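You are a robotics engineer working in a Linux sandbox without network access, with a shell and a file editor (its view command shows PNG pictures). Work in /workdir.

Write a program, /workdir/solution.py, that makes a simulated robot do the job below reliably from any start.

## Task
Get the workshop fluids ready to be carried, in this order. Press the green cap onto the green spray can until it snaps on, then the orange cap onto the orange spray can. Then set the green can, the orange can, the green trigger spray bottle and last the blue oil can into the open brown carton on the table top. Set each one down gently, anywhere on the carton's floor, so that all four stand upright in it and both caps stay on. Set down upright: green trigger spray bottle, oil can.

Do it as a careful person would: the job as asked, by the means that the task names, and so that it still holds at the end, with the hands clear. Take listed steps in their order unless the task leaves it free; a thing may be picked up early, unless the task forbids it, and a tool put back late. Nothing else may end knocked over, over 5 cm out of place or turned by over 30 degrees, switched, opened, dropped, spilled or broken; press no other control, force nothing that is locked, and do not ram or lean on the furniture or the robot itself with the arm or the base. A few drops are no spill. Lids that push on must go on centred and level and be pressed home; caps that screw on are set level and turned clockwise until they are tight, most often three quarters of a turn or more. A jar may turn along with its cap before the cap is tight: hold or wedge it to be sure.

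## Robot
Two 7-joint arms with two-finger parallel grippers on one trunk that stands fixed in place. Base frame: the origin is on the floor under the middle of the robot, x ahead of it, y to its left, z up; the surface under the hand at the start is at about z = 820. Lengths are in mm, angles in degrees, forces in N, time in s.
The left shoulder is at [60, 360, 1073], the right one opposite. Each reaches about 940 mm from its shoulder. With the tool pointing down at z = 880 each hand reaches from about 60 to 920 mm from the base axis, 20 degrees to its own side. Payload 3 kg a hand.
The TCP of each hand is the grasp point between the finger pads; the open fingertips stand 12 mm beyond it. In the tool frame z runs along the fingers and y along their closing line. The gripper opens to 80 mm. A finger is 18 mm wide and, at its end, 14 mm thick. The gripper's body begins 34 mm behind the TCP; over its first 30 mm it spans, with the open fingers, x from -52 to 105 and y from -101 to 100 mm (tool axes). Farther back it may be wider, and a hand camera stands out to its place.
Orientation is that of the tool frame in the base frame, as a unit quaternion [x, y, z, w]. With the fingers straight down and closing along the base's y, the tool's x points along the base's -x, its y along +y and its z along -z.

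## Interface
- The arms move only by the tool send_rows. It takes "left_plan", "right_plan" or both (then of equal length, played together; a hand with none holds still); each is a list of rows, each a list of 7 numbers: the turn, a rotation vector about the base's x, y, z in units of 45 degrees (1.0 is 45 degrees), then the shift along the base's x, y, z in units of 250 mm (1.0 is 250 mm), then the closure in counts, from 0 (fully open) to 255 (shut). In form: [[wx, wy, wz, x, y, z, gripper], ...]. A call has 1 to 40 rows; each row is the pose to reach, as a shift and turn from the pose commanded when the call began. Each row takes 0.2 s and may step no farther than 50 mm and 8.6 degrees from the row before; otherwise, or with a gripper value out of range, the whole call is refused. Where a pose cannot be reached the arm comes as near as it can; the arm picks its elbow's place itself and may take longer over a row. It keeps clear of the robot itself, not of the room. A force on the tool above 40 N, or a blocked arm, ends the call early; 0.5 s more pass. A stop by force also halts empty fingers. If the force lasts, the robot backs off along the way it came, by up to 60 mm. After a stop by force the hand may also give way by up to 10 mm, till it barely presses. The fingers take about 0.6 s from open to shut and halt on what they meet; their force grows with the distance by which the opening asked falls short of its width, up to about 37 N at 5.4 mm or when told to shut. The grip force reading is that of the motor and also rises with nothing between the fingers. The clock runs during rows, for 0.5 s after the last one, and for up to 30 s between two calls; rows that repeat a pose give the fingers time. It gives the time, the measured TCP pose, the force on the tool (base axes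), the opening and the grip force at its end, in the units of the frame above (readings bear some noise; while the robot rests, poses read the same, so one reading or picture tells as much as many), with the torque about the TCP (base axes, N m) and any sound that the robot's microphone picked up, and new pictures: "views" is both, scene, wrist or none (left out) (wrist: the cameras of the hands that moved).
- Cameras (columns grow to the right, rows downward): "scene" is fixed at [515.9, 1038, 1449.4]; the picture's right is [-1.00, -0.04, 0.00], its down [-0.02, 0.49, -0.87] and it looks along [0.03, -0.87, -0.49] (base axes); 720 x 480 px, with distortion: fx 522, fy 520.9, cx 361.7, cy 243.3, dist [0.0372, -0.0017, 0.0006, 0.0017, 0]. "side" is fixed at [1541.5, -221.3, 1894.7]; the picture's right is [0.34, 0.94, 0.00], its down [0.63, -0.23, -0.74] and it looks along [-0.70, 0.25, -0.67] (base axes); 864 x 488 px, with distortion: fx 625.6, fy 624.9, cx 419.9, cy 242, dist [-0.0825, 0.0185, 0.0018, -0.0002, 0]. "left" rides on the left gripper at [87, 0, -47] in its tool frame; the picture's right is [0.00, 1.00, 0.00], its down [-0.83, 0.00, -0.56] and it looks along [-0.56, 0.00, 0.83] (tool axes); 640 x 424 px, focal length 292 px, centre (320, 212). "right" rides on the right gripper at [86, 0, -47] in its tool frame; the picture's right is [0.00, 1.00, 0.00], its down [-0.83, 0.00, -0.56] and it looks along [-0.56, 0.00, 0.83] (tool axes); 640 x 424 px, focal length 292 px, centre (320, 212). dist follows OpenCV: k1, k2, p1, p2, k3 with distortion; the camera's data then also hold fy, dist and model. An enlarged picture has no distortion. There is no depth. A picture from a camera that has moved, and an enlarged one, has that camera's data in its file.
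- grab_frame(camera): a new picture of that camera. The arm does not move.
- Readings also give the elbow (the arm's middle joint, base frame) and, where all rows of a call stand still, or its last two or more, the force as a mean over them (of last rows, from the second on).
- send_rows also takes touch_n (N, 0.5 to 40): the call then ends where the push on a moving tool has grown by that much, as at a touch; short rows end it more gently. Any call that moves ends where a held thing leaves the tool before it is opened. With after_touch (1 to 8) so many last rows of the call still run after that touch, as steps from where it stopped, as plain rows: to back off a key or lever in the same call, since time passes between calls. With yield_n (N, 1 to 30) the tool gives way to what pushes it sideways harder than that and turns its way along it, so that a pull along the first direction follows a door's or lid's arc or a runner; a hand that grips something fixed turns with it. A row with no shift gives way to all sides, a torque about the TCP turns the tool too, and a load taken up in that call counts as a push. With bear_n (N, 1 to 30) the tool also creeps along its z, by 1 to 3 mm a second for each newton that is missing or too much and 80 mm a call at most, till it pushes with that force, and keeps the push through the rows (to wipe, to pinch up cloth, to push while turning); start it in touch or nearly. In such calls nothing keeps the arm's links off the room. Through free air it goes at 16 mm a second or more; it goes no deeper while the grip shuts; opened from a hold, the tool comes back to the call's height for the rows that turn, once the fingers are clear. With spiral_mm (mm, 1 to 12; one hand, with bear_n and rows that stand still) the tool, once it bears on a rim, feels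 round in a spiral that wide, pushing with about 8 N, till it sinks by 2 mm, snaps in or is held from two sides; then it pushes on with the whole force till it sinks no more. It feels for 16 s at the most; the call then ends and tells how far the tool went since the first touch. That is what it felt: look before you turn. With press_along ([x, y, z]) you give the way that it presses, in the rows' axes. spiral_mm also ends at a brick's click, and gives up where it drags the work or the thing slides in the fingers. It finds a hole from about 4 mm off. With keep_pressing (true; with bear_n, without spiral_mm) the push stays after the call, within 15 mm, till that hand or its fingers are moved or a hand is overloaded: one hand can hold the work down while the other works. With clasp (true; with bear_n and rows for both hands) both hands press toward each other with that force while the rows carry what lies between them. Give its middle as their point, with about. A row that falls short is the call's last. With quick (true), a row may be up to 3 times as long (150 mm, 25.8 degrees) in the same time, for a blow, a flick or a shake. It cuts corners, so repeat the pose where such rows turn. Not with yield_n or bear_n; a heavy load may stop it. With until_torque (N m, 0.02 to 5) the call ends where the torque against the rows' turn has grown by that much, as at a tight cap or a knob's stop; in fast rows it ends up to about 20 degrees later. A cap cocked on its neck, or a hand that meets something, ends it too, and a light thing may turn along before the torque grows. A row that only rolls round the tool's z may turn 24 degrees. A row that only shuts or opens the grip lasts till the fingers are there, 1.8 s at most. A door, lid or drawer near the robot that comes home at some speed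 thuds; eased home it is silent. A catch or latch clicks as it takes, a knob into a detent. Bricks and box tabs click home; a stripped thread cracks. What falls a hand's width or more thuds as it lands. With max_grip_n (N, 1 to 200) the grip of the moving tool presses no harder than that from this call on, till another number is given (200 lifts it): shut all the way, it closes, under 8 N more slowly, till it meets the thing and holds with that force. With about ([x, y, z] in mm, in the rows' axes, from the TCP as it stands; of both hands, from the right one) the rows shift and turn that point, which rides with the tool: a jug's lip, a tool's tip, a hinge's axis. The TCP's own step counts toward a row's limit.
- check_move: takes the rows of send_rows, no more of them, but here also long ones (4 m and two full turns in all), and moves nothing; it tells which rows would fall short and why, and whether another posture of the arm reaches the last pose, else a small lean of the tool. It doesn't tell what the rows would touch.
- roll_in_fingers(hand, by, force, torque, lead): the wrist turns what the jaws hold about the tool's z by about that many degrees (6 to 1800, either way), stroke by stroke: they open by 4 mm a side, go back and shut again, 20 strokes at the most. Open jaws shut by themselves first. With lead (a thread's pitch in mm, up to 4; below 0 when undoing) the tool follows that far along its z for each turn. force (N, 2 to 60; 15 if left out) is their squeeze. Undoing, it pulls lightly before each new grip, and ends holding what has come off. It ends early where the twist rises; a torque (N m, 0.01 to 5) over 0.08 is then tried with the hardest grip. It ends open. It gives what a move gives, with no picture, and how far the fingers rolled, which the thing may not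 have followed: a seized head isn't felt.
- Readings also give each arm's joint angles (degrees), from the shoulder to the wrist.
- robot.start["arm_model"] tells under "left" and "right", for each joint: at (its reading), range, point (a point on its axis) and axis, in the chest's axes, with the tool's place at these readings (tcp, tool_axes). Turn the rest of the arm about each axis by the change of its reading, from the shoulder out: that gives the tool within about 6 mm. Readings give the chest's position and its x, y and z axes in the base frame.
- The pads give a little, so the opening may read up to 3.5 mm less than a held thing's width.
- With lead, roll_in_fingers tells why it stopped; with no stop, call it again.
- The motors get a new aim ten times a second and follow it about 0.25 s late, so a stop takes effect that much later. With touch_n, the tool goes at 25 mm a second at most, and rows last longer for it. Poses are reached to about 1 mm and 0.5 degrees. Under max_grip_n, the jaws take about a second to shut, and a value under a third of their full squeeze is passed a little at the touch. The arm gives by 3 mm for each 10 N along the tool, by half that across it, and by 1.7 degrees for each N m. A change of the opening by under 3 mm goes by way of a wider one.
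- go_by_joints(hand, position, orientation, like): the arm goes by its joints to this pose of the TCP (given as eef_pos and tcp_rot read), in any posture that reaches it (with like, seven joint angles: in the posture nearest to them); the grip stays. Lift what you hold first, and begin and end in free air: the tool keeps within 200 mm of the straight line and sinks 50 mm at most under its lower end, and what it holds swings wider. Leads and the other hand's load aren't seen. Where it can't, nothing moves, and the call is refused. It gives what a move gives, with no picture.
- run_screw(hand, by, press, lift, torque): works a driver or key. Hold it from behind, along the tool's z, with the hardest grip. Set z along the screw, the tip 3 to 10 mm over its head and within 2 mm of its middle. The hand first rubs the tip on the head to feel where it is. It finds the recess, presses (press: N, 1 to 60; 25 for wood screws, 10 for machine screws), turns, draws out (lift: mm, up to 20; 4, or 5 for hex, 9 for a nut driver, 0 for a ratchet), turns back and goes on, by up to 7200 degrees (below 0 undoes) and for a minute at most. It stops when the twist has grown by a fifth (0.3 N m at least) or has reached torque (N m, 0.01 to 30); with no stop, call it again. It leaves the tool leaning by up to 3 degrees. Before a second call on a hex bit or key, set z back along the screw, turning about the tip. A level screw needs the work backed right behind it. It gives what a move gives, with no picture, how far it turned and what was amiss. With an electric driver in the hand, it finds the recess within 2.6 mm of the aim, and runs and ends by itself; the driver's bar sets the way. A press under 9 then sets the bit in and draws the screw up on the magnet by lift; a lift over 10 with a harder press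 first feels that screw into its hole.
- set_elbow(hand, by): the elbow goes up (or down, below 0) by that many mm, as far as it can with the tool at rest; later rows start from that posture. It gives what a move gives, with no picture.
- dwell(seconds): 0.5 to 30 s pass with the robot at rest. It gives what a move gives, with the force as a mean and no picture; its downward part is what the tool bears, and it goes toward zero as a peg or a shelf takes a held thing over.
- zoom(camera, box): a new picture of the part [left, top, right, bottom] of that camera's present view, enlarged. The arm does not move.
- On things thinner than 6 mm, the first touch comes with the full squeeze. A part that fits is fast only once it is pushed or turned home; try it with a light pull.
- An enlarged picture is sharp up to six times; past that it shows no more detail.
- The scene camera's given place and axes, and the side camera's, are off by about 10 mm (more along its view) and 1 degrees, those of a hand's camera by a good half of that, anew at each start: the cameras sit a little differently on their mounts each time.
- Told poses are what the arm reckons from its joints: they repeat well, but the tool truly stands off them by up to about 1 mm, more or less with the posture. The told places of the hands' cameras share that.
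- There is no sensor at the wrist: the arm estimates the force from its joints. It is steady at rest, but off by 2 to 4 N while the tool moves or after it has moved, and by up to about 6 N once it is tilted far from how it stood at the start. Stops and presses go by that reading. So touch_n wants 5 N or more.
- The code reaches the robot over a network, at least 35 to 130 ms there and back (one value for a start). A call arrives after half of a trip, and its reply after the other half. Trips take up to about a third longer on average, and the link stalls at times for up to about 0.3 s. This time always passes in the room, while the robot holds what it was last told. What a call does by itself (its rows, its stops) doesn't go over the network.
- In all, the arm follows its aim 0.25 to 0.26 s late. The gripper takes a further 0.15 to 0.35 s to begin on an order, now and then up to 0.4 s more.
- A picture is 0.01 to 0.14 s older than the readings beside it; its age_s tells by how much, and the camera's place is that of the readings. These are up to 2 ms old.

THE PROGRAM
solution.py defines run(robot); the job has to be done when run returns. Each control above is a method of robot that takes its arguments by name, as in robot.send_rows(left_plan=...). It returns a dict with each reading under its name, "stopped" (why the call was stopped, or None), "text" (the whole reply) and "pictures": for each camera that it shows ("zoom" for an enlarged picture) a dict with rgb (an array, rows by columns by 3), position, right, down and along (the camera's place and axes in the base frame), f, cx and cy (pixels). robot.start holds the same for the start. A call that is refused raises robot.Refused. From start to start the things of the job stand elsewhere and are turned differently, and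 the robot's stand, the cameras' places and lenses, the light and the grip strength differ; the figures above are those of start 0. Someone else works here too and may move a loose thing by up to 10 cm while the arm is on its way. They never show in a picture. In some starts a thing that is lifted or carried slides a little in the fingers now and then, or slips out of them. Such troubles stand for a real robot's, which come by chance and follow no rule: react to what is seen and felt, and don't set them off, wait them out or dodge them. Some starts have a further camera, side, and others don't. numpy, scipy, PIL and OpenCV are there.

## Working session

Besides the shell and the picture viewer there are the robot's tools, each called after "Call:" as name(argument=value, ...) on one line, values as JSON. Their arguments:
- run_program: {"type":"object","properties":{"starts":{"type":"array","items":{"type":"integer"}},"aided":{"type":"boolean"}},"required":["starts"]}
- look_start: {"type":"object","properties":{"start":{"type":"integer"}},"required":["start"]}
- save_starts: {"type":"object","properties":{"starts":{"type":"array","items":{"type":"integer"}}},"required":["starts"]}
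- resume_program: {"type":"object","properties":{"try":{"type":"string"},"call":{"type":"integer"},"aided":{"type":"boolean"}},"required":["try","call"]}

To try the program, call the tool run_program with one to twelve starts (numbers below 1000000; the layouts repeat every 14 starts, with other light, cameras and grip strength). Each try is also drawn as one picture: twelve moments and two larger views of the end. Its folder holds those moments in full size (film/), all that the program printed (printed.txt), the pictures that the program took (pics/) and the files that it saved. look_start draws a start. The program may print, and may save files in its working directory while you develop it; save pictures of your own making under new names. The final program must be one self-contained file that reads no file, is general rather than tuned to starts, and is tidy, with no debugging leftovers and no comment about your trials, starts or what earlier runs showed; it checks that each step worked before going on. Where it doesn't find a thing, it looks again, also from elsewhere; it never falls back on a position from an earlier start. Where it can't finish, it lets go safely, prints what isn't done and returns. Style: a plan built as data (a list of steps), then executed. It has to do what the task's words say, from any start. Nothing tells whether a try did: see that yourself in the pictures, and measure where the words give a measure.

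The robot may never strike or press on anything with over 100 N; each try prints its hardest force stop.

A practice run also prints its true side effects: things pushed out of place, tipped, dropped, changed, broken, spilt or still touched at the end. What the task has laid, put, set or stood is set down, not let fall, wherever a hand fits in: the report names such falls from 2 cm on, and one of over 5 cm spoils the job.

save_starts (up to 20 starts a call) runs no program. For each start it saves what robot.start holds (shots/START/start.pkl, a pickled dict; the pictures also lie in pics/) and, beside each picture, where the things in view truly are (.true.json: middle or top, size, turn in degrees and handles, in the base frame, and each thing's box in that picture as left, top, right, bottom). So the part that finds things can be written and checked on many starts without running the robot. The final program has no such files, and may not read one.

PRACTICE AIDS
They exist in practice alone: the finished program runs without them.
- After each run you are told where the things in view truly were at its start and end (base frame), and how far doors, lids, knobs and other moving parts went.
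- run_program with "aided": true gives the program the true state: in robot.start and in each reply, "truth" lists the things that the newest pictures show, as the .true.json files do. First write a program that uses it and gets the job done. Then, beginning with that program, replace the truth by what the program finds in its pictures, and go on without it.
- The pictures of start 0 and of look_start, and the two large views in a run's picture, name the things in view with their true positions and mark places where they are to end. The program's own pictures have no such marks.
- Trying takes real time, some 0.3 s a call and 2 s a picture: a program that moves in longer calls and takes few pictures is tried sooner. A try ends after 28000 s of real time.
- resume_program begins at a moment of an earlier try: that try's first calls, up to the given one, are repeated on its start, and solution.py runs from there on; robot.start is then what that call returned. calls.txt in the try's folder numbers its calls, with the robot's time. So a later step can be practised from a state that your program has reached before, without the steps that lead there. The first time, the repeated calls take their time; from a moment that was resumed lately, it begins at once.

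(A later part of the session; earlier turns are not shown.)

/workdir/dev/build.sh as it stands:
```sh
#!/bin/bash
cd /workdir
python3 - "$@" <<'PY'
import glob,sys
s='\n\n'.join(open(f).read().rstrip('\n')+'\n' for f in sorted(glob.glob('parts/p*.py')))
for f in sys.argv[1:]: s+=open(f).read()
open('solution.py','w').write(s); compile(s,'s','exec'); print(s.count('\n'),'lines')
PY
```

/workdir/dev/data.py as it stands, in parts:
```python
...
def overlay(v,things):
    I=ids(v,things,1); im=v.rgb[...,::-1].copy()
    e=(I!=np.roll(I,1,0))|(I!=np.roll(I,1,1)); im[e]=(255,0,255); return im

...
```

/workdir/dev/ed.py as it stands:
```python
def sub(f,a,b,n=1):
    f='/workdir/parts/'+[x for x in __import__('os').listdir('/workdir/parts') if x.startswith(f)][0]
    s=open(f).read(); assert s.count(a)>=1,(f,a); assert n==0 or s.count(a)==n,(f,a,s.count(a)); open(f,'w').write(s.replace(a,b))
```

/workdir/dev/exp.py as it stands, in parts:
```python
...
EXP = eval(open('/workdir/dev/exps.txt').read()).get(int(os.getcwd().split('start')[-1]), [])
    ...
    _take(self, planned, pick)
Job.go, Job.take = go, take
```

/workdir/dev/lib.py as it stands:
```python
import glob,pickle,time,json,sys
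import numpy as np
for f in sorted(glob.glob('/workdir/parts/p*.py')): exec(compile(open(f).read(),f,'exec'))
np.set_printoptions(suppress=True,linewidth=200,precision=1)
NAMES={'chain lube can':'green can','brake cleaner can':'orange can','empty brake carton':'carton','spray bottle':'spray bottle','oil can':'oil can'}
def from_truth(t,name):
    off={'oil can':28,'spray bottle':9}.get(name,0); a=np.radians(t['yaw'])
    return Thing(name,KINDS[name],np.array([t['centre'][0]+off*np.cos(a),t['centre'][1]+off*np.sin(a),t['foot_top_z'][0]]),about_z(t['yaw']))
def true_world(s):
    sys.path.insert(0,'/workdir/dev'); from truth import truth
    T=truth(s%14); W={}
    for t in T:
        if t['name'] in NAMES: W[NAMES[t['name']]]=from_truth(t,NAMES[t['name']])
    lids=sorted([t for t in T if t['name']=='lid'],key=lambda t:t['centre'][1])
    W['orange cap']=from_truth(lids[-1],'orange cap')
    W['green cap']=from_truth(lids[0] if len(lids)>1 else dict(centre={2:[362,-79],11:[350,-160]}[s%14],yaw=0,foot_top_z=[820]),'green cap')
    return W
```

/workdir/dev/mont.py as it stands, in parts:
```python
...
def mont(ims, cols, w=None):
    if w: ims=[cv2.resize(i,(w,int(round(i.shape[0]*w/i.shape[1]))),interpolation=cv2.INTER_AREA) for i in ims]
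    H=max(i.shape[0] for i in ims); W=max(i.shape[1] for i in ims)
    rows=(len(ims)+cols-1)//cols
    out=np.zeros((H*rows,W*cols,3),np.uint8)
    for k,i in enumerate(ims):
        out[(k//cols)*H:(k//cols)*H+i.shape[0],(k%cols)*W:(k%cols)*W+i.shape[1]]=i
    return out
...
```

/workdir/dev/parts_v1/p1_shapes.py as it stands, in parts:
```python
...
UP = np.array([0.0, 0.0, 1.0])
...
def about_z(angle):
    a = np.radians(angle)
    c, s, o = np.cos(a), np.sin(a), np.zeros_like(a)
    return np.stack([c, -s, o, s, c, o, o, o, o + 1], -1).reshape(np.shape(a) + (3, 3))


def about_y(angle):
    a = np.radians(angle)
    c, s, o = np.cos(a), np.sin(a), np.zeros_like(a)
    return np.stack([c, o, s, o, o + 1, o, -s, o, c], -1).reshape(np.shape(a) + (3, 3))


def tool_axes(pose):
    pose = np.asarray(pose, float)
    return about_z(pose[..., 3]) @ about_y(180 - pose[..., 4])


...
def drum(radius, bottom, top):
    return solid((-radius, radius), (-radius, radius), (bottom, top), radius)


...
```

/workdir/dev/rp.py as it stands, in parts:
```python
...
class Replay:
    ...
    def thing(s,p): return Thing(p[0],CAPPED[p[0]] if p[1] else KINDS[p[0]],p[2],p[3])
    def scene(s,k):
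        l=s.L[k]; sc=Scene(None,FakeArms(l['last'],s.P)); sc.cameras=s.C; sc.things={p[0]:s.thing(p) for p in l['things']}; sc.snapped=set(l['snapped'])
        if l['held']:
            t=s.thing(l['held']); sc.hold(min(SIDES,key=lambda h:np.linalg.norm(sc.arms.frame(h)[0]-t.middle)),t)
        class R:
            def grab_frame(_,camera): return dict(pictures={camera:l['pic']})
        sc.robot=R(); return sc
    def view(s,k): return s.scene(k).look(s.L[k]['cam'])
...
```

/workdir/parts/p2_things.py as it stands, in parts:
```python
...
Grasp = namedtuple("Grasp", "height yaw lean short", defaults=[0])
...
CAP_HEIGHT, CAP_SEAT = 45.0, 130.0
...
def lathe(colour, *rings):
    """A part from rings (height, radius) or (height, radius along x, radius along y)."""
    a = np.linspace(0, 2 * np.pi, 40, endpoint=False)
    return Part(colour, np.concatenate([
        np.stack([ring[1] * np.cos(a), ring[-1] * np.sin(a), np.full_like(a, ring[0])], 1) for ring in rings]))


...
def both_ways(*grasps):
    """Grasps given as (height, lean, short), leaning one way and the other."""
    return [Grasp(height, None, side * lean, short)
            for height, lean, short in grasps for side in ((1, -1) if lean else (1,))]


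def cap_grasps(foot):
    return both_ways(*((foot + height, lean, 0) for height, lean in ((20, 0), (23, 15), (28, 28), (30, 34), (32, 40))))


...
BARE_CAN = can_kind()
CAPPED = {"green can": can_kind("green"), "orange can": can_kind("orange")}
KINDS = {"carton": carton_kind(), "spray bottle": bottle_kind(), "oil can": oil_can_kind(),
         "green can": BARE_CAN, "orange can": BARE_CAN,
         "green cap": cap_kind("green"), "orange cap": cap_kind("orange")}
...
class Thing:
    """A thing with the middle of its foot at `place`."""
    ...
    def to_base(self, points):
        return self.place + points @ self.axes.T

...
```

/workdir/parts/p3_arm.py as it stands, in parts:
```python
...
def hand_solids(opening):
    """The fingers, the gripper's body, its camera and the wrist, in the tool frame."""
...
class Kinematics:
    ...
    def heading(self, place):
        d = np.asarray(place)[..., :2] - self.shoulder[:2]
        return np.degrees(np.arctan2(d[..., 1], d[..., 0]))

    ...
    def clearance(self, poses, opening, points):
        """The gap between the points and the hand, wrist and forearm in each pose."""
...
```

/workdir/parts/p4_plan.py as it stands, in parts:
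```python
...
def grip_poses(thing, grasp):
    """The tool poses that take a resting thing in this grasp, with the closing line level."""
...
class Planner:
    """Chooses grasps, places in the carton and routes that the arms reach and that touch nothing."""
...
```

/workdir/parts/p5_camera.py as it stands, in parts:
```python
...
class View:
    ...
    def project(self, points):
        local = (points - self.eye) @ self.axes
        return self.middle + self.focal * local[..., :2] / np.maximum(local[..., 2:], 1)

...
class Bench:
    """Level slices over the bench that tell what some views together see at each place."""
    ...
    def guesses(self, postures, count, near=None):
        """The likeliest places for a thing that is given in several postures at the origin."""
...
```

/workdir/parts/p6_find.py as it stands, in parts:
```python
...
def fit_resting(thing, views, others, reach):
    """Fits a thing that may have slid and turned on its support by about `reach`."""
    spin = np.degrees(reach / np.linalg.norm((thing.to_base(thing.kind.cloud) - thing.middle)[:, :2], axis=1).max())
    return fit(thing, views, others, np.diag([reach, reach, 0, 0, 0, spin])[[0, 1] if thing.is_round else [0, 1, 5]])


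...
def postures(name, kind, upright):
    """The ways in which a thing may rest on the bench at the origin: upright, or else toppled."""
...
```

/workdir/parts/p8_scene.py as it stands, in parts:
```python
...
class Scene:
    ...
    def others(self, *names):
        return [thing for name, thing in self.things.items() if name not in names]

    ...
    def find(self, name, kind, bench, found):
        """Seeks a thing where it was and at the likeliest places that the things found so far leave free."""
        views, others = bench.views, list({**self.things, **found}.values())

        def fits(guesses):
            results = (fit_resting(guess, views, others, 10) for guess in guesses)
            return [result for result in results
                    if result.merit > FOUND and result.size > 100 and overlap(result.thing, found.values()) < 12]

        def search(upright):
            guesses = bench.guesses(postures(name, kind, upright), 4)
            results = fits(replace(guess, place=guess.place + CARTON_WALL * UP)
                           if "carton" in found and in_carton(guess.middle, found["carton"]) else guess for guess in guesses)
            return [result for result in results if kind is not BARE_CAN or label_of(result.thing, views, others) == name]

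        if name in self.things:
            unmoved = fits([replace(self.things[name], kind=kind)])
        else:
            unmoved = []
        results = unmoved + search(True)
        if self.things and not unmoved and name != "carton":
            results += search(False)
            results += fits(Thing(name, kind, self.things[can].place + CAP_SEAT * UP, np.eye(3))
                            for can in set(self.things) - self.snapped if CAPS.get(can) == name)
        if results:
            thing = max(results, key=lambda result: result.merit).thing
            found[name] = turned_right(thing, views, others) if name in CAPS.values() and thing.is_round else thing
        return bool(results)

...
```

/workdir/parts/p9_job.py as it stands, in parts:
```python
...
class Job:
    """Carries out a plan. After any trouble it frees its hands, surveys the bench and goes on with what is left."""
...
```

```bash
cd /workdir; for s in 1000 1001 1002 1003; do echo == $s; grep -E '^(##|locate)' runs/015_start$s/trace.txt | cut -c1-260; done; grep -B8 -A3 'fell short' runs/015_start1000/trace.txt | cut -c1-250; grep -B6 -A3 'touched something' runs/015_start1002/trace.txt | cut -c1-250
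```

```text
== 1000
locate 12 missing [] carton[592, 9, 820]y90t0 spray bottle[336, 91, 820]y-73t0 oil can[297, -75, 820]y159t0 green cap[411, -241, 820]y0t0 green can[675, -381, 820]y0t0 orange cap[401, 258, 820]y0t0 orange can[519, 394, 820]y0t0
## exp: toppled green cap 90 [ 350. -380.  820.]
## trouble: the left hand fell short of its way
locate 12 missing [] carton[592, 10, 820]y90t0 spray bottle[336, 91, 820]y-74t0 oil can[296, -75, 820]y159t0 green can[674, -381, 820]y0t0 orange cap[401, 258, 820]y0t0 orange can[519, 394, 820]y0t0 green cap[352, -381, 853]y-137t90
locate 12 missing [] carton[592, 10, 820]y90t0 spray bottle[336, 91, 820]y-74t0 oil can[296, -76, 820]y159t0 green can[674, -381, 820]y0t0 orange cap[401, 258, 820]y0t0 orange can[519, 394, 820]y0t0 green cap[451, -531, 820]y0t0
## done: press the green cap onto the green can
## done: press the orange cap onto the orange can
## done: set the green can into the carton
## done: set the orange can into the carton
## done: set the spray bottle into the carton
## done: set the oil can into the carton
locate 12 missing [] carton[592, 9, 820]y90t0 green can[541, 116, 823]y45t0 orange can[645, 91, 823]y-169t0 spray bottle[571, 11, 823]y-16t0 oil can[614, -95, 823]y-29t0
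== 1001
locate 12 missing [] carton[772, 48, 820]y84t0 spray bottle[602, 205, 820]y77t0 oil can[545, 3, 820]y-48t0 green cap[610, -192, 820]y0t0 green can[784, -326, 820]y0t0 orange cap[599, 309, 820]y0t0 orange can[715, 305, 820]y0t0
## done: press the green cap onto the green can
## exp: toppled orange cap 90 [550. 420. 820.]
## trouble: exp
locate 12 missing [] carton[772, 48, 820]y84t0 spray bottle[602, 205, 820]y77t0 oil can[545, 3, 820]y-48t0 green can[784, -326, 820]y0t0 orange can[714, 305, 820]y0t0 orange cap[551, 416, 853]y101t90
locate 12 missing [] carton[772, 48, 820]y84t0 spray bottle[602, 205, 820]y77t0 oil can[545, 3, 820]y-48t0 green can[784, -326, 820]y0t0 orange can[714, 305, 820]y0t0 orange cap[550, 569, 820]y0t0
## done: press the orange cap onto the orange can
## exp: toppled green can 90 [ 850. -430.  820.]
## trouble: exp
locate 12 missing [] carton[772, 48, 820]y84t0 spray bottle[602, 205, 820]y77t0 oil can[545, 3, 820]y-48t0 orange can[715, 305, 820]y0t0 green can[850, -429, 853]y95t90
locate 12 missing [] carton[772, 48, 820]y84t0 spray bottle[602, 205, 820]y77t0 oil can[545, 3, 820]y-48t0 orange can[715, 305, 820]y0t0 green can[549, -332, 820]y124t0
## done: set the green can into the carton
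## done: set the orange can into the carton
## done: set the spray bottle into the carton
## done: set the oil can into the carton
locate 12 missing [] carton[772, 48, 820]y84t0 green can[811, -9, 823]y83t0 orange can[727, 106, 823]y-17t0 spray bottle[810, 160, 823]y175t0 oil can[720, -30, 823]y-126t0
== 1002
locate 12 missing [] carton[618, 2, 820]y79t0 spray bottle[386, 113, 820]y136t0 oil can[392, -32, 820]y96t0 green cap[461, -245, 820]y0t0 green can[630, -322, 820]y0t0 orange cap[450, 255, 820]y0t0 orange can[539, 222, 820]y0t0
## exp: drop green cap [ 506. -259.  994.  -35.  -28.]
## trouble: the right hand has nothing in its fingers
locate 12 missing [] carton[617, 1, 820]y79t0 spray bottle[386, 113, 820]y136t0 oil can[392, -32, 820]y96t0 green can[630, -322, 820]y0t0 orange cap[450, 255, 820]y0t0 orange can[539, 222, 820]y0t0 green cap[523, -263, 820]y0t0
## done: press the green cap onto the green can
## done: press the orange cap onto the orange can
## done: set the green can into the carton
## exp: drop orange can [ 552.  195. 1089.  -22.    0.]
## trouble: the left hand has nothing in its fingers
locate 12 missing [] carton[618, 2, 820]y79t0 spray bottle[386, 113, 820]y136t0 oil can[392, -31, 820]y96t0 green can[616, -4, 823]y29t0 orange can[584, 200, 853]y86t90
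## trouble: the left hand touched something on its way down
locate 12 missing [] carton[617, 2, 820]y79t0 spray bottle[386, 113, 820]y136t0 oil can[392, -32, 820]y96t0 green can[616, -4, 823]y29t0 orange can[584, 200, 853]y86t90
locate 12 missing [] carton[618, 2, 820]y79t0 spray bottle[386, 113, 820]y136t0 oil can[392, -32, 820]y96t0 green can[616, -3, 823]y29t0 orange can[450, 468, 820]y-165t0
## done: set the orange can into the carton
## done: set the spray bottle into the carton
## done: set the oil can into the carton
locate 12 missing [] carton[617, 2, 820]y79t0 green can[616, -5, 823]y29t0 orange can[588, 115, 823]y109t0 spray bottle[684, 86, 823]y94t0 oil can[618, -103, 823]y-41t0
== 1003
locate 12 missing [] carton[793, 41, 820]y92t0 spray bottle[532, 164, 820]y-18t0 oil can[579, 9, 820]y89t0 green cap[610, -165, 820]y0t0 green can[824, -388, 820]y0t0 orange cap[601, 336, 820]y0t0 orange can[699, 430, 820]y0t0
## done: press the green cap onto the green can
## exp: drop orange cap [601. 336. 963.  50. -15.]
## trouble: the left hand has nothing in its fingers
locate 12 missing [] carton[793, 41, 820]y92t0 spray bottle[533, 164, 820]y-18t0 oil can[579, 9, 820]y89t0 green can[825, -389, 820]y0t0 orange can[699, 429, 820]y0t0 orange cap[603, 337, 820]y0t0
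## done: press the orange cap onto the orange can
## done: set the green can into the carton
## done: set the orange can into the carton
## exp: drop spray bottle [ 685.  154. 1146. -105.  -15.]
## trouble: the left hand has nothing in its fingers
locate 12 missing ['spray bottle'] carton[793, 41, 820]y92t0 oil can[579, 9, 820]y89t0 green can[845, -65, 823]y57t0 orange can[746, -66, 823]y33t0
locate 18 missing ['spray bottle'] carton[793, 41, 820]y92t0 oil can[579, 9, 820]y89t0 green can[844, -65, 823]y57t0 orange can[745, -66, 823]y33t0
## trouble: cannot find the spray bottle
locate 12 missing ['spray bottle'] carton[793, 41, 820]y92t0 oil can[579, 9, 820]y89t0 green can[845, -65, 823]y57t0 orange can[746, -66, 823]y33t0
locate 18 missing ['spray bottle'] carton[793, 41, 820]y92t0 oil can[579, 9, 820]y89t0 green can[845, -65, 823]y57t0 orange can[745, -66, 823]y33t0
## trouble: cannot find the spray bottle
locate 12 missing ['spray bottle'] carton[793, 41, 820]y92t0 oil can[579, 9, 820]y89t0 green can[845, -65, 823]y57t0 orange can[746, -67, 823]y33t0
locate 18 missing ['spray bottle'] carton[793, 41, 820]y92t0 oil can[579, 9, 820]y89t0 green can[844, -65, 823]y57t0 orange can[745, -67, 823]y33t0
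## trouble: cannot find the spray bottle
locate 12 missing ['spray bottle'] carton[793, 41, 820]y92t0 oil can[579, 9, 820]y89t0 green can[845, -65, 823]y57t0 orange can[746, -66, 823]y33t0
locate 18 missing ['spray bottle'] carton[793, 41, 820]y92t0 oil can[579, 9, 820]y89t0 green can[844, -65, 823]y57t0 orange can[745, -66, 823]y33t0
## trouble: cannot find the spray bottle
locate 12 missing ['spray bottle'] carton[793, 41, 820]y92t0 oil can[579, 9, 820]y89t0 green can[845, -65, 823]y57t0 orange can[745, -66, 823]y33t0
locate 18 missing ['spray bottle'] carton[793, 41, 820]y92t0 oil can[579, 9, 820]y89t0 green can[844, -65, 823]y57t0 orange can[745, -66, 823]y33t0
## trouble: cannot find the spray bottle
## not done: set the spray bottle into the carton
## not done: set the oil can into the carton
look 14 right let_go
## exp: toppled green cap 90 [ 350. -380.  820.]
64.5 r [379.4, -387.7, 963.2, -15.0, -57.8] F[-0.2, 3.0, -1.1] w79.9  
66.8 r [389.5, -428.6, 1106.4, 17.3, -19.9] F[3.2, 0.4, 1.4] w79.9  
69.2 r [400.2, -470.4, 1249.8, 50.1, 17.8] F[-1.0, 0.4, -0.1] w79.9  
72.5 l [382.5, 43.1, 1128.8, -122.5, -20.2] F[0.3, 0.8, 2.7] w79.9  
75.3 l [366.1, -358.5, 1015.5, -190.6, -55.5] F[-1.2, 1.6, -0.6] w79.9  ['left hand out of reach, approached as far as the arm can: row 11 (row 11: the arm would meet the other arm; short by 10.0 mm and 2.0 degrees)']
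76.0 l [366.5, -358.2, 1015.6, -190.7, -55.5] F[-0.7, 1.2, -0.7] w79.9  ['left hand out of reach, approached as far as the arm can: row 1 (row 1: the arm would meet the other arm; short by 13.0 mm and 3.0 degrees)']
## trouble: the left hand fell short of its way
78.4 l [366.8, -358.1, 1135.2, -190.7, -55.5] F[-1.8, 1.3, -1.9] w79.9  
81.6 l [383.1, 56.0, 1192.8, -120.1, -19.1] F[0.3, -0.8, 0.8] w79.9  
84.7 l [399.7, 470.6, 1250.1, -50.1, 18.0] F[-1.6, -1.5, -1.1] w79.9  
260.8 l [635.5, 306.5, 1092.0, -129.3, 13.6] F[-1.9, -0.5, 0.9] w79.7  
263.0 l [590.9, 313.9, 963.0, -93.8, 32.0] F[-2.2, -0.3, 1.7] w79.7  
264.1 l [591.9, 313.1, 942.7, -93.8, 31.9] F[-2.0, -1.2, 1.9] w79.7  
look 55 left take
265.6 l [590.5, 313.3, 928.0, -93.8, 31.9] F[-1.2, -0.6, 0.1] w79.7  
269.3 l [591.3, 312.9, 864.6, -93.7, 32.2] F[-1.7, -0.5, 1.0] w79.7 6 (left hand): the force on the tool changed by as much as was asked; the commanded pose now l 
## trouble: the left hand touched something on its way down
273.1 l [590.8, 313.2, 1124.2, -93.7, 32.2] F[-0.8, -0.9, 0.2] w79.7  
274.9 l [495.9, 391.7, 1187.6, -71.9, 25.1] F[-0.7, -1.0, 1.5] w79.7  
276.6 l [399.5, 469.8, 1249.6, -50.0, 18.1] F[-0.6, -1.6, 0.1] w79.7  
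```

View /workdir/runs/015_start1003/film.png

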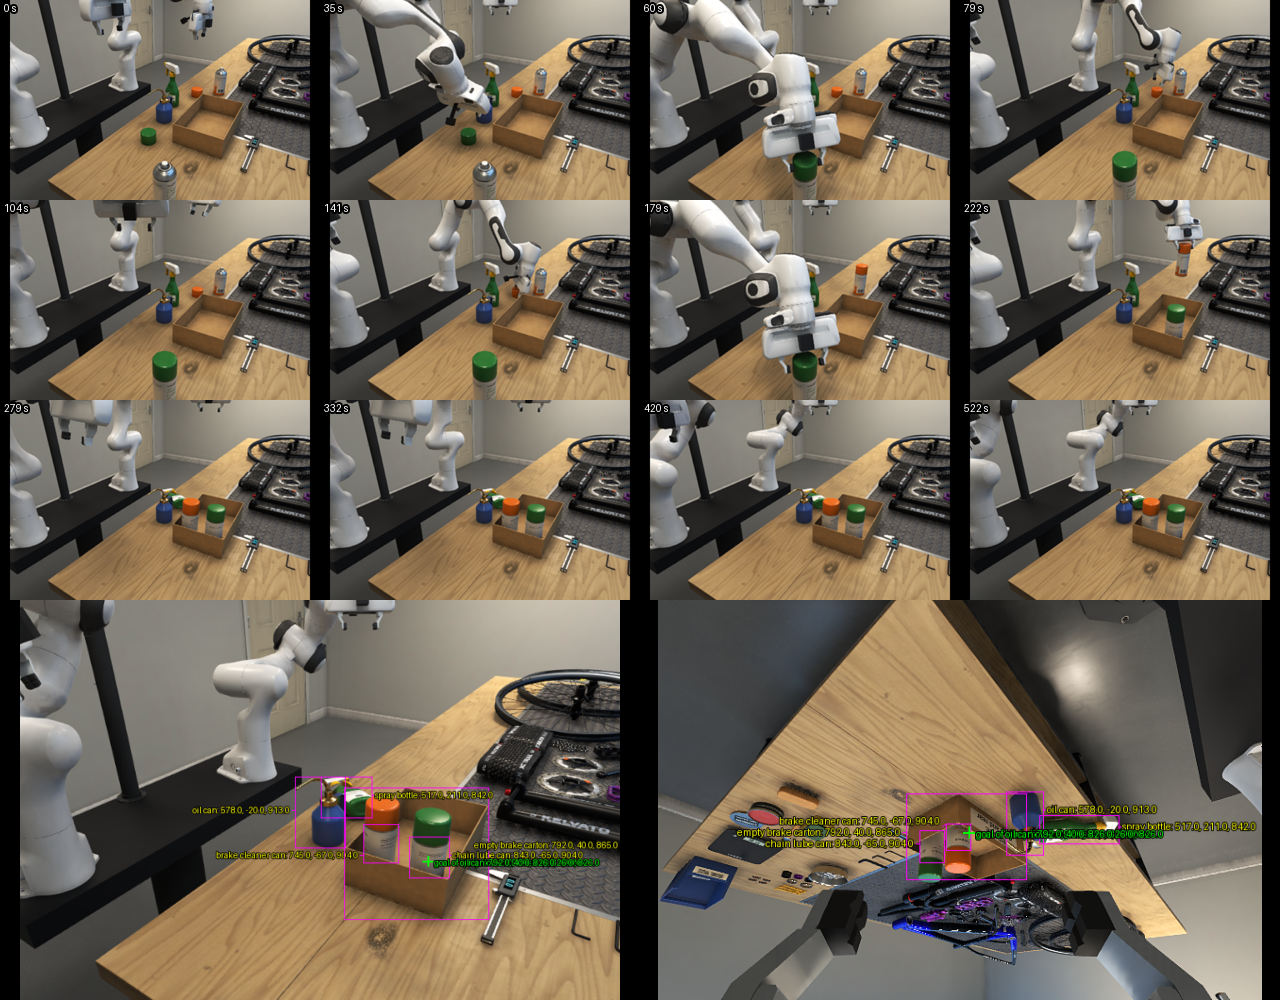

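```bash
cd /workdir; export OPENBLAS_NUM_THREADS=1; cat > dev/t18.py <<'E'
exec(open('/workdir/dev/rp.py').read().split("if __name__")[0])
R=Replay('015_start1003'); ks=[k for k,l in enumerate(R.L) if l['tag']=='survey']; ks=ks[24:36]; print(ks)
V=[R.view(k) for k in ks]; B=Bench(V); sc=R.scene(ks[0]); name='spray bottle'
print(R.L[ks[-1]]['true'].get(name))
G=B.guesses(postures(name,KINDS[name],False),4)
F=[fit_resting(g,V,sc.others(),10) for g in G]
for g,f in zip(G,F): print(g.place,g.axes[:,2],g.axes[2],f.thing.place,f.merit,f.size)
ims=[]
for v in V[0::2]:
    c=v.project(np.array([517,211,842.])); im=overlay(v,[F[0].thing]); 
    x,y=np.int32(np.clip(c,[110,110],[530,314])); ims.append(cv2.resize(im[y-110:y+110,x-110:x+110],(440,440)))
cv2.imwrite('/workdir/dev/m1.png',mont(ims,3,440))
E
python3 dev/t18.py
```

```text
[48, 49, 50, 51, 52, 53, 54, 55, 56, 57, 58, 59]
{'name': 'spray bottle', 'centre': [517.0, 211.0, 842.0], 'size': [99.0, 52.0, 225.0], 'yaw': -126.0, 'tilt': 95, 'foot_top_z': [805.0, 879.0]}
[599.2 137.9 846. ] [-0.8  0.6  0. ] [-0.  1.  0.] [603.1 140.5 846. ] 0.34365964 1576
[609.1 168.6 846. ] [-0.9  0.4  0. ] [-0. -1.  0.] [605.5 143.4 846. ] 0.2631007 1657
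[631.4 279.  846. ] [-1.  -0.2  0. ] [-0. -1.  0.] [632.2 269.4 846. ] 0.02226127 1652
[634.6 239.5 846. ] [-1.  0.  0.] [-0.  1.  0.] [634.1 240.7 846. ] 0.038534332 1605
```

View /workdir/dev/m1.png

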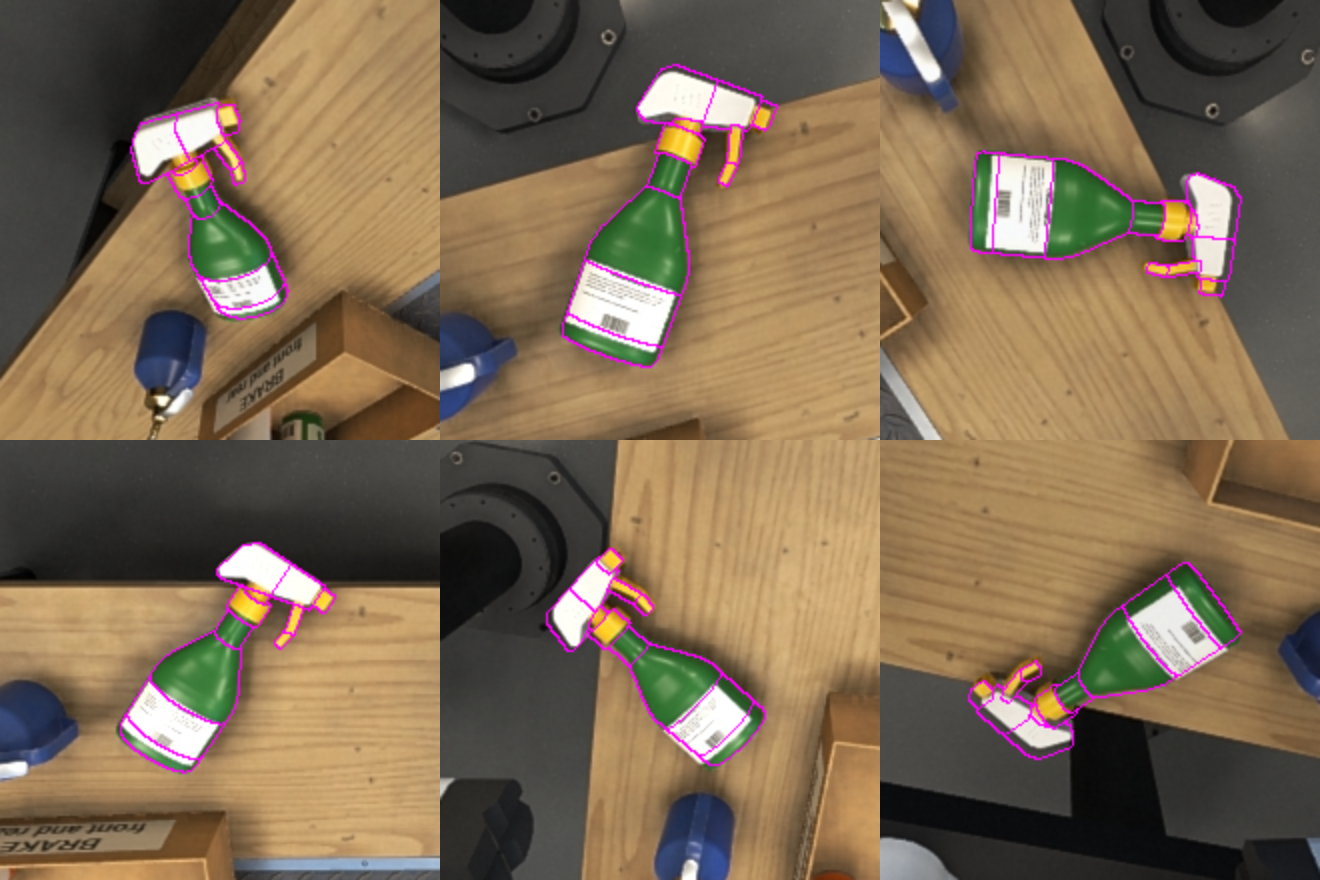

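```bash
cd /workdir/dev; export OPENBLAS_NUM_THREADS=1; python3 - <<'E'
from ed import sub
sub('p6','tilts = [about_y(90) @ about_z(roll) for roll in (90, -90)]','tilts = [about_y(95) @ about_z(roll) for roll in (90, -90)]')
sub('p2','''[drum(33, 0, 176)], [], 66, cap_grasps(CAP_SEAT), both_ways((85, 90, 7), (110, 90, 7), (100, 74, 7), (110, 58, 6)))''',
 '''[drum(33, 0, 176)], [], 66, cap_grasps(CAP_SEAT), both_ways(*across, (160, 58, 6)))''')
sub('p2','both_ways((85, 90, 7), (110, 90, 7), (100, 74, 7), (110, 58, 6)))','both_ways(*across, (116, 62, 6)))')
sub('p2','''    body = lathe("label", (0.5, 32.7), (126, 32.7))
''','''    body, across = lathe("label", (0.5, 32.7), (126, 32.7)), [(85, 90, 7), (110, 90, 7)]
''')
sub('p4','''        costs += np.abs(poses[:, 3] - arm.heading(poses)) / 500 + np.maximum(-arm.side * poses[:, 1], 0) / 300
''','''        crossing = np.maximum(-arm.side * poses[:, 1], 0)
        costs += np.abs(poses[:, 3] - arm.heading(poses)) / 500 + np.where(crossing < CROSSING, crossing / 300, np.inf)
''')
sub('p4','''CLASH = 100.0
''','''CROSSING = 260.0    # how far a hand may go over to the other arm's side
CLASH = 100.0
''')
E
cat > t19.py <<'E'
exec(open('/workdir/dev/lib.py').read())
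rng=np.random.default_rng(0)
for n,k in [('cap',KINDS['green cap']),('bare',BARE_CAN),('capped',CAPPED['green can']),('bottle',KINDS['spray bottle']),('oil',KINDS['oil can'])]:
    pts=[]
    for p in k.parts:
        i,j=rng.integers(len(p.points),size=(2,3000)); w=rng.random((3000,1)); pts+=[p.points,p.points[i]*w+p.points[j]*(1-w)]
    pts=np.concatenate(pts); out=n
    for g in list(k.grasps)+list(k.rescues):
        if n=='cap' and g.yaw: t=Thing('',k,0*UP,about_y(90)); pose=grip_poses(t,g)[0]
        else:
            pose=np.array([0,0,g.height,g.yaw if g.yaw is not None else (90 if n=='bottle' else 0),g.lean],float); pose[:3]-=g.short*tool_axes(pose)[:,2]; t=Thing('',k,0*UP,np.eye(3))
        out+=f' ({g.height:.0f},{g.lean}){clearance(hand_solids(80)[:5],pose[:3],tool_axes(pose),t.to_base(pts))[0]:.0f}'
    print(out)
E
python3 t19.py; python3 t18.py | cut -c1-150
```

```text
cap (20,0)9 (23,15)6 (23,-15)6 (28,28)6 (28,-28)6 (30,34)5 (30,-34)5 (32,40)5 (32,-40)5 (31,32)7 (30,-58)7 (22,90)8 (22,-90)8 (15,122)4 (15,-122)4 (14,148)5 (14,-148)5 (22,165)5 (22,-165)5 (25,180)9 (25,-180)9 (22,90)22 (22,115)22 (22,-115)22 (22,90)22 (22,115)22 (22,-115)22
bare (116,62)6 (116,-62)6 (85,90)9 (85,-90)8 (110,90)8 (110,-90)8 (116,62)6 (116,-62)6
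capped (150,0)9 (153,15)6 (153,-15)6 (158,28)6 (158,-28)6 (160,34)5 (160,-34)5 (162,40)5 (162,-40)5 (85,90)8 (85,-90)8 (110,90)8 (110,-90)8 (160,58)7 (160,-58)7
bottle (206,0)17 (206,12)11 (206,-15)13 (206,-30)10 (206,-42)7 (206,0)17 (206,-12)11 (206,15)13 (206,30)10 (206,42)7 (140,88)19 (140,-88)19
oil (131,-30)17 (131,-38)13 (131,30)17 (131,38)13
[48, 49, 50, 51, 52, 53, 54, 55, 56, 57, 58, 59]
{'name': 'spray bottle', 'centre': [517.0, 211.0, 842.0], 'size': [99.0, 52.0, 225.0], 'yaw': -126.0, 'tilt': 95, 'foot_top_z': [805.0, 879.0]}
[598.9 143.1 852.5] [-0.8  0.6 -0.1] [-0.   1.  -0.1] [602.7 140.5 852.5] 0.5328281 1602
[613.8 168.8 852.5] [-0.9  0.4 -0.1] [-0.  -1.  -0.1] [602.4 140.6 852.5] 0.39273396 1661
[634.2 239.5 852.5] [-1.   0.  -0.1] [-0.   1.  -0.1] [633.2 240.  852.5] 0.053752933 1652
[614.2 194.5 852.5] [-1.   0.  -0.1] [-0.   1.  -0.1] [616.  178.7 852.5] 0.08492429 1684
```

```bash
cd /workdir/dev; python3 - <<'E'
from ed import sub
sub('p8','''        if name in self.things:
            unmoved = fits([replace(self.things[name], kind=kind)])
        else:
            unmoved = []
        results = unmoved + search(True)
        if self.things and not unmoved and name != "carton":
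''','''        unmoved = fits([replace(self.things[name], kind=kind)]) if name in self.things else []
        results = unmoved + search(True)
        if not (unmoved if self.things else results) and name != "carton":
''')
s=open('exp.py').read()
s=s.replace("Job.go, Job.take = go, take","""_clear = Planner.clearing_picks
def clear(self, thing, others):
    o = _clear(self, thing, others)
    for e in list(EXP):
        if e[0] == 'prefer' and e[1] == thing.name and any(map(e[2], o)):
            EXP.remove(e); o = list(filter(e[2], o))
    if o: print('exp: clearing', thing.name, o[0].hand, tuple(o[0].grasp))
    return o
Job.go, Job.take, Planner.clearing_picks = go, take, clear""")
open('exp.py','w').write(s)
E
cat > exps.txt <<'E'
{1000:[('before','green cap','flip')],
 1003:[('drop','spray bottle',0.6)],
 1004:[('before','orange cap','lay',Grasp(31,None,32)),('prefer','orange cap',lambda o:o.grasp.yaw),('before','green can','lay',Grasp(100,None,-90,7)),('prefer','green can',lambda o:abs(o.grasp.lean)==58)],
 1005:[('before','green cap','shift','green cap',(60,-70)),('before','orange cap','shift','orange can',(-40,30)),('before','green can','shift','carton',(50,60)),('before','oil can','shift','oil can',(20,-15))],
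}
E
cd ..; dev/build.sh dev/spy.py dev/exp.py
```

```text
1821 lines
```

Call:
run_program(starts=[1000,1003,1004,1005], aided=true)

```text
start 1000: the program ran to its end; ended at 551 s after 317 calls; force stops 0; side effects: none; picture: runs/016_start1000/film.png
truly, at the start (base frame, mm): chain lube can middle [673.0, -381.0, 901.0], turned 89.0 degrees; brake cleaner can middle [519.0, 395.0, 901.0], turned 4.0 degrees; empty brake carton middle [590.0, 9.0, 865.0], turned -90.0 degrees; spray bottle middle [333.0, 101.0, 932.0], turned -73.0 degrees; oil can middle [321.0, -85.0, 913.0], turned 159.0 degrees; thru axle middle [710.0, 283.0, 864.0], turned -41.0 degrees; spray bottle trigger middle [324.0, 130.0, 1000.0], turned to -0.0 degrees (shut 0.0, open 20.0); red rebound knob middle [687.0, 360.0, 839.0], turned to 0.0 degrees (shut 0.0, open 180.0); lid middle [400.0, 259.0, 843.0], turned -90.0 degrees; lid middle [410.0, -241.0, 843.0], turned -90.0 degrees; slide gauge middle [761.0, -101.0, 826.0], turned -90.0 degrees; sliding jaw middle [778.0, -40.0, 828.0], slid to -0.0 (shut 0.0, open 125.0); suspension fork middle [894.0, 287.0, 855.0], turned -39.0 degrees
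truly, at the end (base frame, mm): chain lube can middle [541.0, 113.0, 904.0], turned 133.0 degrees; brake cleaner can middle [641.0, 120.0, 904.0], turned -31.0 degrees; empty brake carton middle [590.0, 9.0, 865.0], turned -90.0 degrees; spray bottle middle [562.0, 15.0, 935.0], turned -15.0 degrees; oil can middle [587.0, -81.0, 916.0], turned -30.0 degrees
truly, parts that move: spray bottle trigger turns from 0 (shut) to 20 (open) degrees: -0 at the start, -0 to -0 on the way, -0 at the end; red rebound knob turns from 0 (shut) to 180 (open) degrees: 0 at the start, 0 to 0 on the way, 0 at the end; sliding jaw slides from 0 (shut) to 125 (open) mm: -0 at the start, -0 to -0 on the way, -0 at the end
62 exp: toppled green cap 90 [ 450. -380.  820.]
98 exp: toppled green cap 180 [ 450. -380.  820.]
98 trouble: exp
122 exp: clearing green cap right (14, None, -148, 0)
196 exp: clearing green cap right (30, None, -58, 6)

start 1003: the program ran to its end; ended at 463 s after 278 calls; force stops 0; side effects: spray tipped; picture: runs/016_start1003/film.png
truly, at the start (base frame, mm): chain lube can middle [823.0, -388.0, 901.0], turned 94.0 degrees; brake cleaner can middle [698.0, 429.0, 901.0], turned -83.0 degrees; empty brake carton middle [792.0, 40.0, 865.0], turned -88.0 degrees; spray bottle middle [524.0, 166.0, 932.0], turned -18.0 degrees; oil can middle [578.0, -20.0, 913.0], turned 89.0 degrees; spray bottle trigger middle [495.0, 176.0, 1000.0], turned to -0.0 degrees (shut 0.0, open 20.0); lid middle [600.0, 335.0, 843.0], turned -90.0 degrees; lid middle [610.0, -165.0, 843.0], turned -90.0 degrees; thru axle middle [910.0, 383.0, 864.0], turned -41.0 degrees
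truly, at the end (base frame, mm): chain lube can middle [846.0, -71.0, 904.0], turned 150.0 degrees; brake cleaner can middle [746.0, -68.0, 904.0], turned -51.0 degrees; empty brake carton middle [793.0, 40.0, 865.0], turned -88.0 degrees; spray bottle middle [826.0, 155.0, 896.0], turned -94.0 degrees; oil can middle [578.0, -20.0, 913.0], turned 89.0 degrees
truly, parts that move: spray bottle trigger turns from 0 (shut) to 20 (open) degrees: -0 at the start, -0 to -0 on the way, -0 at the end; sliding jaw slides from 0 (shut) to 125 (open) mm: -0 at the start, -0 to -0 on the way, -0 at the end; red rebound knob turns from 0 (shut) to 180 (open) degrees: 0 at the start, 0 to 0 on the way, 0 at the end
192 exp: drop spray bottle [ 685.  154. 1146. -105.  -15.]
194 trouble: the left hand has nothing in its fingers
234 trouble: cannot find the spray bottle
286 trouble: cannot find the spray bottle
338 trouble: cannot find the spray bottle
389 trouble: cannot find the spray bottle
442 trouble: cannot find the spray bottle
463 not done: set the spray bottle into the carton
463 not done: set the oil can into the carton

start 1004: the program ran to its end; ended at 643 s after 358 calls; force stops 0; side effects: can tipped; picture: runs/016_start1004/film.png
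truly, at the start (base frame, mm): chain lube can middle [659.0, -475.0, 901.0], turned 149.0 degrees; brake cleaner can middle [543.0, 415.0, 901.0], turned 64.0 degrees; empty brake carton middle [639.0, 5.0, 865.0], turned 87.0 degrees; spray bottle middle [389.0, 122.0, 932.0], turned 179.0 degrees; oil can middle [363.0, -52.0, 913.0], turned -9.0 degrees; spray bottle trigger middle [419.0, 122.0, 1000.0], turned to -0.0 degrees (shut 0.0, open 20.0); thru axle middle [710.0, 383.0, 864.0], turned -41.0 degrees; lid middle [459.0, 250.0, 843.0], turned -90.0 degrees; lid middle [469.0, -250.0, 843.0], turned -90.0 degrees; red rebound knob middle [687.0, 460.0, 839.0], turned to 0.0 degrees (shut 0.0, open 180.0); suspension fork middle [894.0, 387.0, 855.0], turned -39.0 degrees
truly, at the end (base frame, mm): chain lube can middle [620.0, -383.0, 853.0], turned -90.0 degrees; brake cleaner can middle [542.0, 415.0, 901.0], turned 64.0 degrees; empty brake carton middle [639.0, 5.0, 865.0], turned 87.0 degrees; spray bottle middle [389.0, 122.0, 932.0], turned 179.0 degrees; oil can middle [363.0, -52.0, 913.0], turned -9.0 degrees; lid middle [542.0, 415.0, 973.0], turned 152.0 degrees; spray bottle trigger middle [419.0, 122.0, 1000.0], turned to -0.0 degrees (shut 0.0, open 20.0); lid middle [548.0, -382.0, 853.0], turned -90.0 degrees
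truly, parts that move: spray bottle trigger turns from 0 (shut) to 20 (open) degrees: -0 at the start, -0 to -0 on the way, -0 at the end; red rebound knob turns from 0 (shut) to 180 (open) degrees: 0 at the start, 0 to 0 on the way, 0 at the end; sliding jaw slides from 0 (shut) to 125 (open) mm: 0 at the start, 0 to 0 on the way, 0 at the end
109 trouble: the orange cap is not where it was
136 exp: clearing orange cap left (22.5, -90, -115, 21)
165 trouble: the orange cap is not where it was
191 exp: clearing orange cap left (30, None, -58, 6)
285 trouble: cannot find the orange cap
338 trouble: cannot find the orange cap
392 trouble: cannot find the orange cap
449 trouble: cannot find the orange cap
581 exp: toppled green can 90 [ 700. -380.  820.]
581 trouble: exp
622 trouble: cannot find the orange cap
643 not done: set the green can into the carton
643 not done: set the orange can into the carton
643 not done: set the spray bottle into the carton
643 not done: set the oil can into the carton

start 1005: the program ran to its end; ended at 476 s after 278 calls; force stops 0; side effects: none; picture: runs/016_start1005/film.png
truly, at the start (base frame, mm): chain lube can middle [412.0, -426.0, 901.0], turned 161.0 degrees; brake cleaner can middle [798.0, 169.0, 901.0], turned -41.0 degrees; empty brake carton middle [614.0, -143.0, 865.0], turned 45.0 degrees; spray bottle middle [510.0, 142.0, 932.0], turned 0.0 degrees; oil can middle [399.0, -56.0, 913.0], turned -38.0 degrees; spray bottle trigger middle [479.0, 142.0, 1000.0], turned to -0.0 degrees (shut 0.0, open 20.0); slide gauge middle [697.0, -309.0, 826.0], turned -135.0 degrees; sliding jaw middle [752.0, -278.0, 828.0], slid to 0.0 (shut 0.0, open 125.0); parts brush middle [580.0, -495.0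, 837.0], turned -125.0 degrees; sponge middle [743.0, -502.0, 836.0]; 4 mm hex key middle [823.0, -393.0, 822.0], turned -135.0 degrees; 5 mm hex key middle [869.0, -439.0, 822.0], turned -135.0 degrees; lid middle [696.0, 201.0, 843.0], turned -135.0 degrees; lid middle [349.0, -160.0, 843.0], turned -135.0 degrees
truly, at the end (base frame, mm): chain lube can middle [722.0, -97.0, 904.0], turned -173.0 degrees; brake cleaner can middle [657.0, -30.0, 904.0], turned -57.0 degrees; empty brake carton middle [614.0, -143.0, 865.0], turned 45.0 degrees; spray bottle middle [652.0, -183.0, 935.0], turned 45.0 degrees; oil can middle [552.0, -218.0, 916.0], turned 150.0 degrees; spray bottle trigger middle [631.0, -205.0, 1003.0], turned to -0.0 degrees (shut 0.0, open 20.0); parts brush middle [580.0, -495.0, 837.0], turned -125.0 degrees
truly, parts that move: spray bottle trigger turns from 0 (shut) to 20 (open) degrees: -0 at the start, -0 to -0 on the way, -0 at the end; sliding jaw slides from 0 (shut) to 125 (open) mm: 0 at the start, 0 to 0 on the way, 0 at the end; red rebound knob turns from 0 (shut) to 180 (open) degrees: 0 at the start, 0 to 0 on the way, 0 at the end
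15 exp: shift green cap
15 exp: clearing green cap left (32, None, -40, 0)
37 trouble: the green cap is not where it was
108 exp: shift orange can
108 exp: clearing orange can left (116, None, 62, 6)
120 trouble: the orange can is not where it was
191 exp: shift carton
206 trouble: the carton is not where it was
359 exp: shift oil can
365 trouble: the oil can is not where it was
```

```bash
cd /workdir; for s in 1000 1004 1005; do echo == $s; grep -E '^(##|locate)' runs/016_start$s/trace.txt | sed -E 's/carton\[[^ ]* [^ ]* [^ ]*//; s/spray bottle\[[^ ]* [^ ]* [^ ]*//; s/oil can\[[^ ]* [^ ]* [^ ]*//' | cut -c1-200; done; grep -B12 -m1 'orange cap is not' runs/016_start1004/trace.txt | cut -c1-200
```

```text
== 1000
locate 12 missing []    green cap[411, -241, 820]y0t0 green can[675, -381, 820]y0t0 orange cap[401, 258, 820]y0t0 orange can[519, 394, 820]y0t0
## exp: toppled green cap 90 [ 450. -380.  820.]
## exp: toppled green cap 180 [ 450. -380.  820.]
## trouble: exp
locate 12 missing []    green can[674, -381, 820]y0t0 orange cap[401, 258, 820]y0t0 orange can[520, 394, 820]y0t0 green cap[450, -381, 866]y0t180
## exp: clearing green cap right (14, None, -148, 0)
locate 12 missing []    green can[674, -381, 820]y0t0 orange cap[401, 258, 820]y0t0 orange can[520, 394, 820]y0t0 green cap[449, -530, 853]y174t90
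## exp: clearing green cap right (30, None, -58, 6)
locate 12 missing []    green can[674, -381, 820]y0t0 orange cap[401, 258, 820]y0t0 orange can[520, 394, 820]y0t0 green cap[349, -431, 820]y99t0
## done: press the green cap onto the green can
## done: press the orange cap onto the orange can
## done: set the green can into the carton
## done: set the orange can into the carton
## done: set the spray bottle into the carton
## done: set the oil can into the carton
locate 12 missing []  green can[543, 112, 823]y45t0 orange can[643, 120, 823]y-35t0  
== 1004
locate 12 missing []    green cap[469, -252, 820]y0t0 green can[659, -478, 820]y0t0 orange cap[459, 250, 820]y0t0 orange can[542, 416, 820]y0t0
## done: press the green cap onto the green can
## trouble: the orange cap is not where it was
locate 12 missing []    green can[658, -478, 820]y0t0 orange can[543, 416, 820]y0t0 orange cap[344, 417, 853]y-105t90
## exp: clearing orange cap left (22.5, -90, -115, 21)
## trouble: the orange cap is not where it was
locate 12 missing []    green can[658, -478, 820]y0t0 orange can[543, 415, 820]y0t0 orange cap[332, 375, 853]y74t90
## exp: clearing orange cap left (30, None, -58, 6)
locate 12 missing ['orange cap']    green can[658, -478, 820]y0t0 orange can[543, 415, 820]y0t0 orange cap[350, 570, 820]y-150t0
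locate 18 missing ['orange cap']    green can[658, -478, 820]y0t0 orange can[543, 415, 820]y0t0 orange cap[350, 570, 820]y-150t0
## trouble: cannot find the orange cap
locate 12 missing ['orange cap']    green can[658, -478, 820]y0t0 orange can[543, 415, 820]y0t0 orange cap[350, 570, 820]y-150t0
locate 18 missing ['orange cap']    green can[658, -478, 820]y0t0 orange can[543, 416, 820]y0t0 orange cap[350, 570, 820]y-150t0
## trouble: cannot find the orange cap
locate 12 missing ['orange cap']    green can[658, -478, 820]y0t0 orange can[543, 415, 820]y0t0 orange cap[350, 570, 820]y-150t0
locate 18 missing ['orange cap']    green can[658, -478, 820]y0t0 orange can[543, 415, 820]y0t0 orange cap[350, 570, 820]y-150t0
## trouble: cannot find the orange cap
locate 12 missing ['orange cap']    green can[658, -479, 820]y0t0 orange can[543, 415, 820]y0t0 orange cap[350, 570, 820]y-150t0
locate 18 missing ['orange cap']    green can[658, -478, 820]y0t0 orange can[543, 416, 820]y0t0 orange cap[350, 570, 820]y-150t0
## trouble: cannot find the orange cap
locate 12 missing []    green can[658, -479, 820]y0t0 orange can[543, 415, 820]y0t0 orange cap[348, 570, 820]y-150t0
## done: press the orange cap onto the orange can
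## exp: toppled green can 90 [ 700. -380.  820.]
## trouble: exp
locate 12 missing ['orange cap']    orange can[543, 416, 820]y0t0 green can[700, -385, 853]y85t90
locate 18 missing ['orange cap']    orange can[543, 416, 820]y0t0 green can[700, -385, 853]y85t90
## trouble: cannot find the orange cap
## not done: set the green can into the carton
## not done: set the orange can into the carton
## not done: set the spray bottle into the carton
## not done: set the oil can into the carton
== 1005
locate 12 missing []    green cap[351, -161, 820]y0t0 green can[412, -427, 820]y0t0 orange cap[698, 201, 820]y0t0 orange can[800, 169, 820]y0t0
## exp: shift green cap
## exp: clearing green cap left (32, None, -40, 0)
## trouble: the green cap is not where it was
locate 12 missing []    green cap[351, -161, 820]y0t0 green can[413, -427, 820]y0t0 orange cap[698, 200, 820]y0t0 orange can[800, 169, 820]y0t0
## done: press the green cap onto the green can
## exp: shift orange can
## exp: clearing orange can left (116, None, 62, 6)
## trouble: the orange can is not where it was
locate 12 missing []    green can[412, -428, 820]y0t0 orange cap[698, 200, 820]y0t0 orange can[800, 169, 820]y0t0
## done: press the orange cap onto the orange can
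## exp: shift carton
## trouble: the carton is not where it was
locate 12 missing []    green can[412, -428, 820]y0t0 orange can[801, 167, 820]y0t0
## done: set the green can into the carton
## done: set the orange can into the carton
## done: set the spray bottle into the carton
## exp: shift oil can
## trouble: the oil can is not where it was
locate 12 missing []   green can[723, -98, 823]y25t0 orange can[658, -31, 823]y-16t0 
## done: set the oil can into the carton
locate 12 missing []  green can[723, -98, 823]y25t0 orange can[658, -31, 823]y-16t0  
look 18 left take
87.5 l [459.2, 249.1, 851.1, -94.8, 31.6] F[1.2, -3.0, 2.5] w65.5  
89.1 l [459.1, 249.2, 881.4, -94.8, 31.6] F[-0.1, -1.1, 0.5] w65.5  
90.8 l [458.9, 249.8, 971.7, -94.8, 31.6] F[-0.5, -1.0, 1.8] w65.5  
94.5 l [409.0, 324.0, 971.0, -10.3, -13.1] F[-1.7, -1.4, 0.8] w65.2  
98.2 l [357.9, 400.1, 972.0, 75.0, -58.0] F[-1.1, -0.2, 2.1] w65.5  
99.6 l [357.7, 399.1, 938.4, 75.4, -57.8] F[-1.7, 0.1, 3.7] w65.5  
100.9 l [358.0, 400.2, 938.1, 74.9, -58.4] F[-1.9, -0.8, 4.1] w65.5  
105.6 l [359.0, 400.0, 852.3, 74.8, -58.3] F[-1.8, 1.4, 3.6] w65.5 0 (left hand): the force on the tool changed by as much as was asked; the commanded pose now l 
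107.0 l [359.1, 400.0, 852.4, 74.8, -58.3] F[-1.7, 1.2, 2.5] w79.9  
109.1 l [358.4, 400.1, 937.0, 74.8, -58.3] F[0.4, -1.5, 1.6] w79.9  
look 19 left let_go
## trouble: the orange cap is not where it was
```

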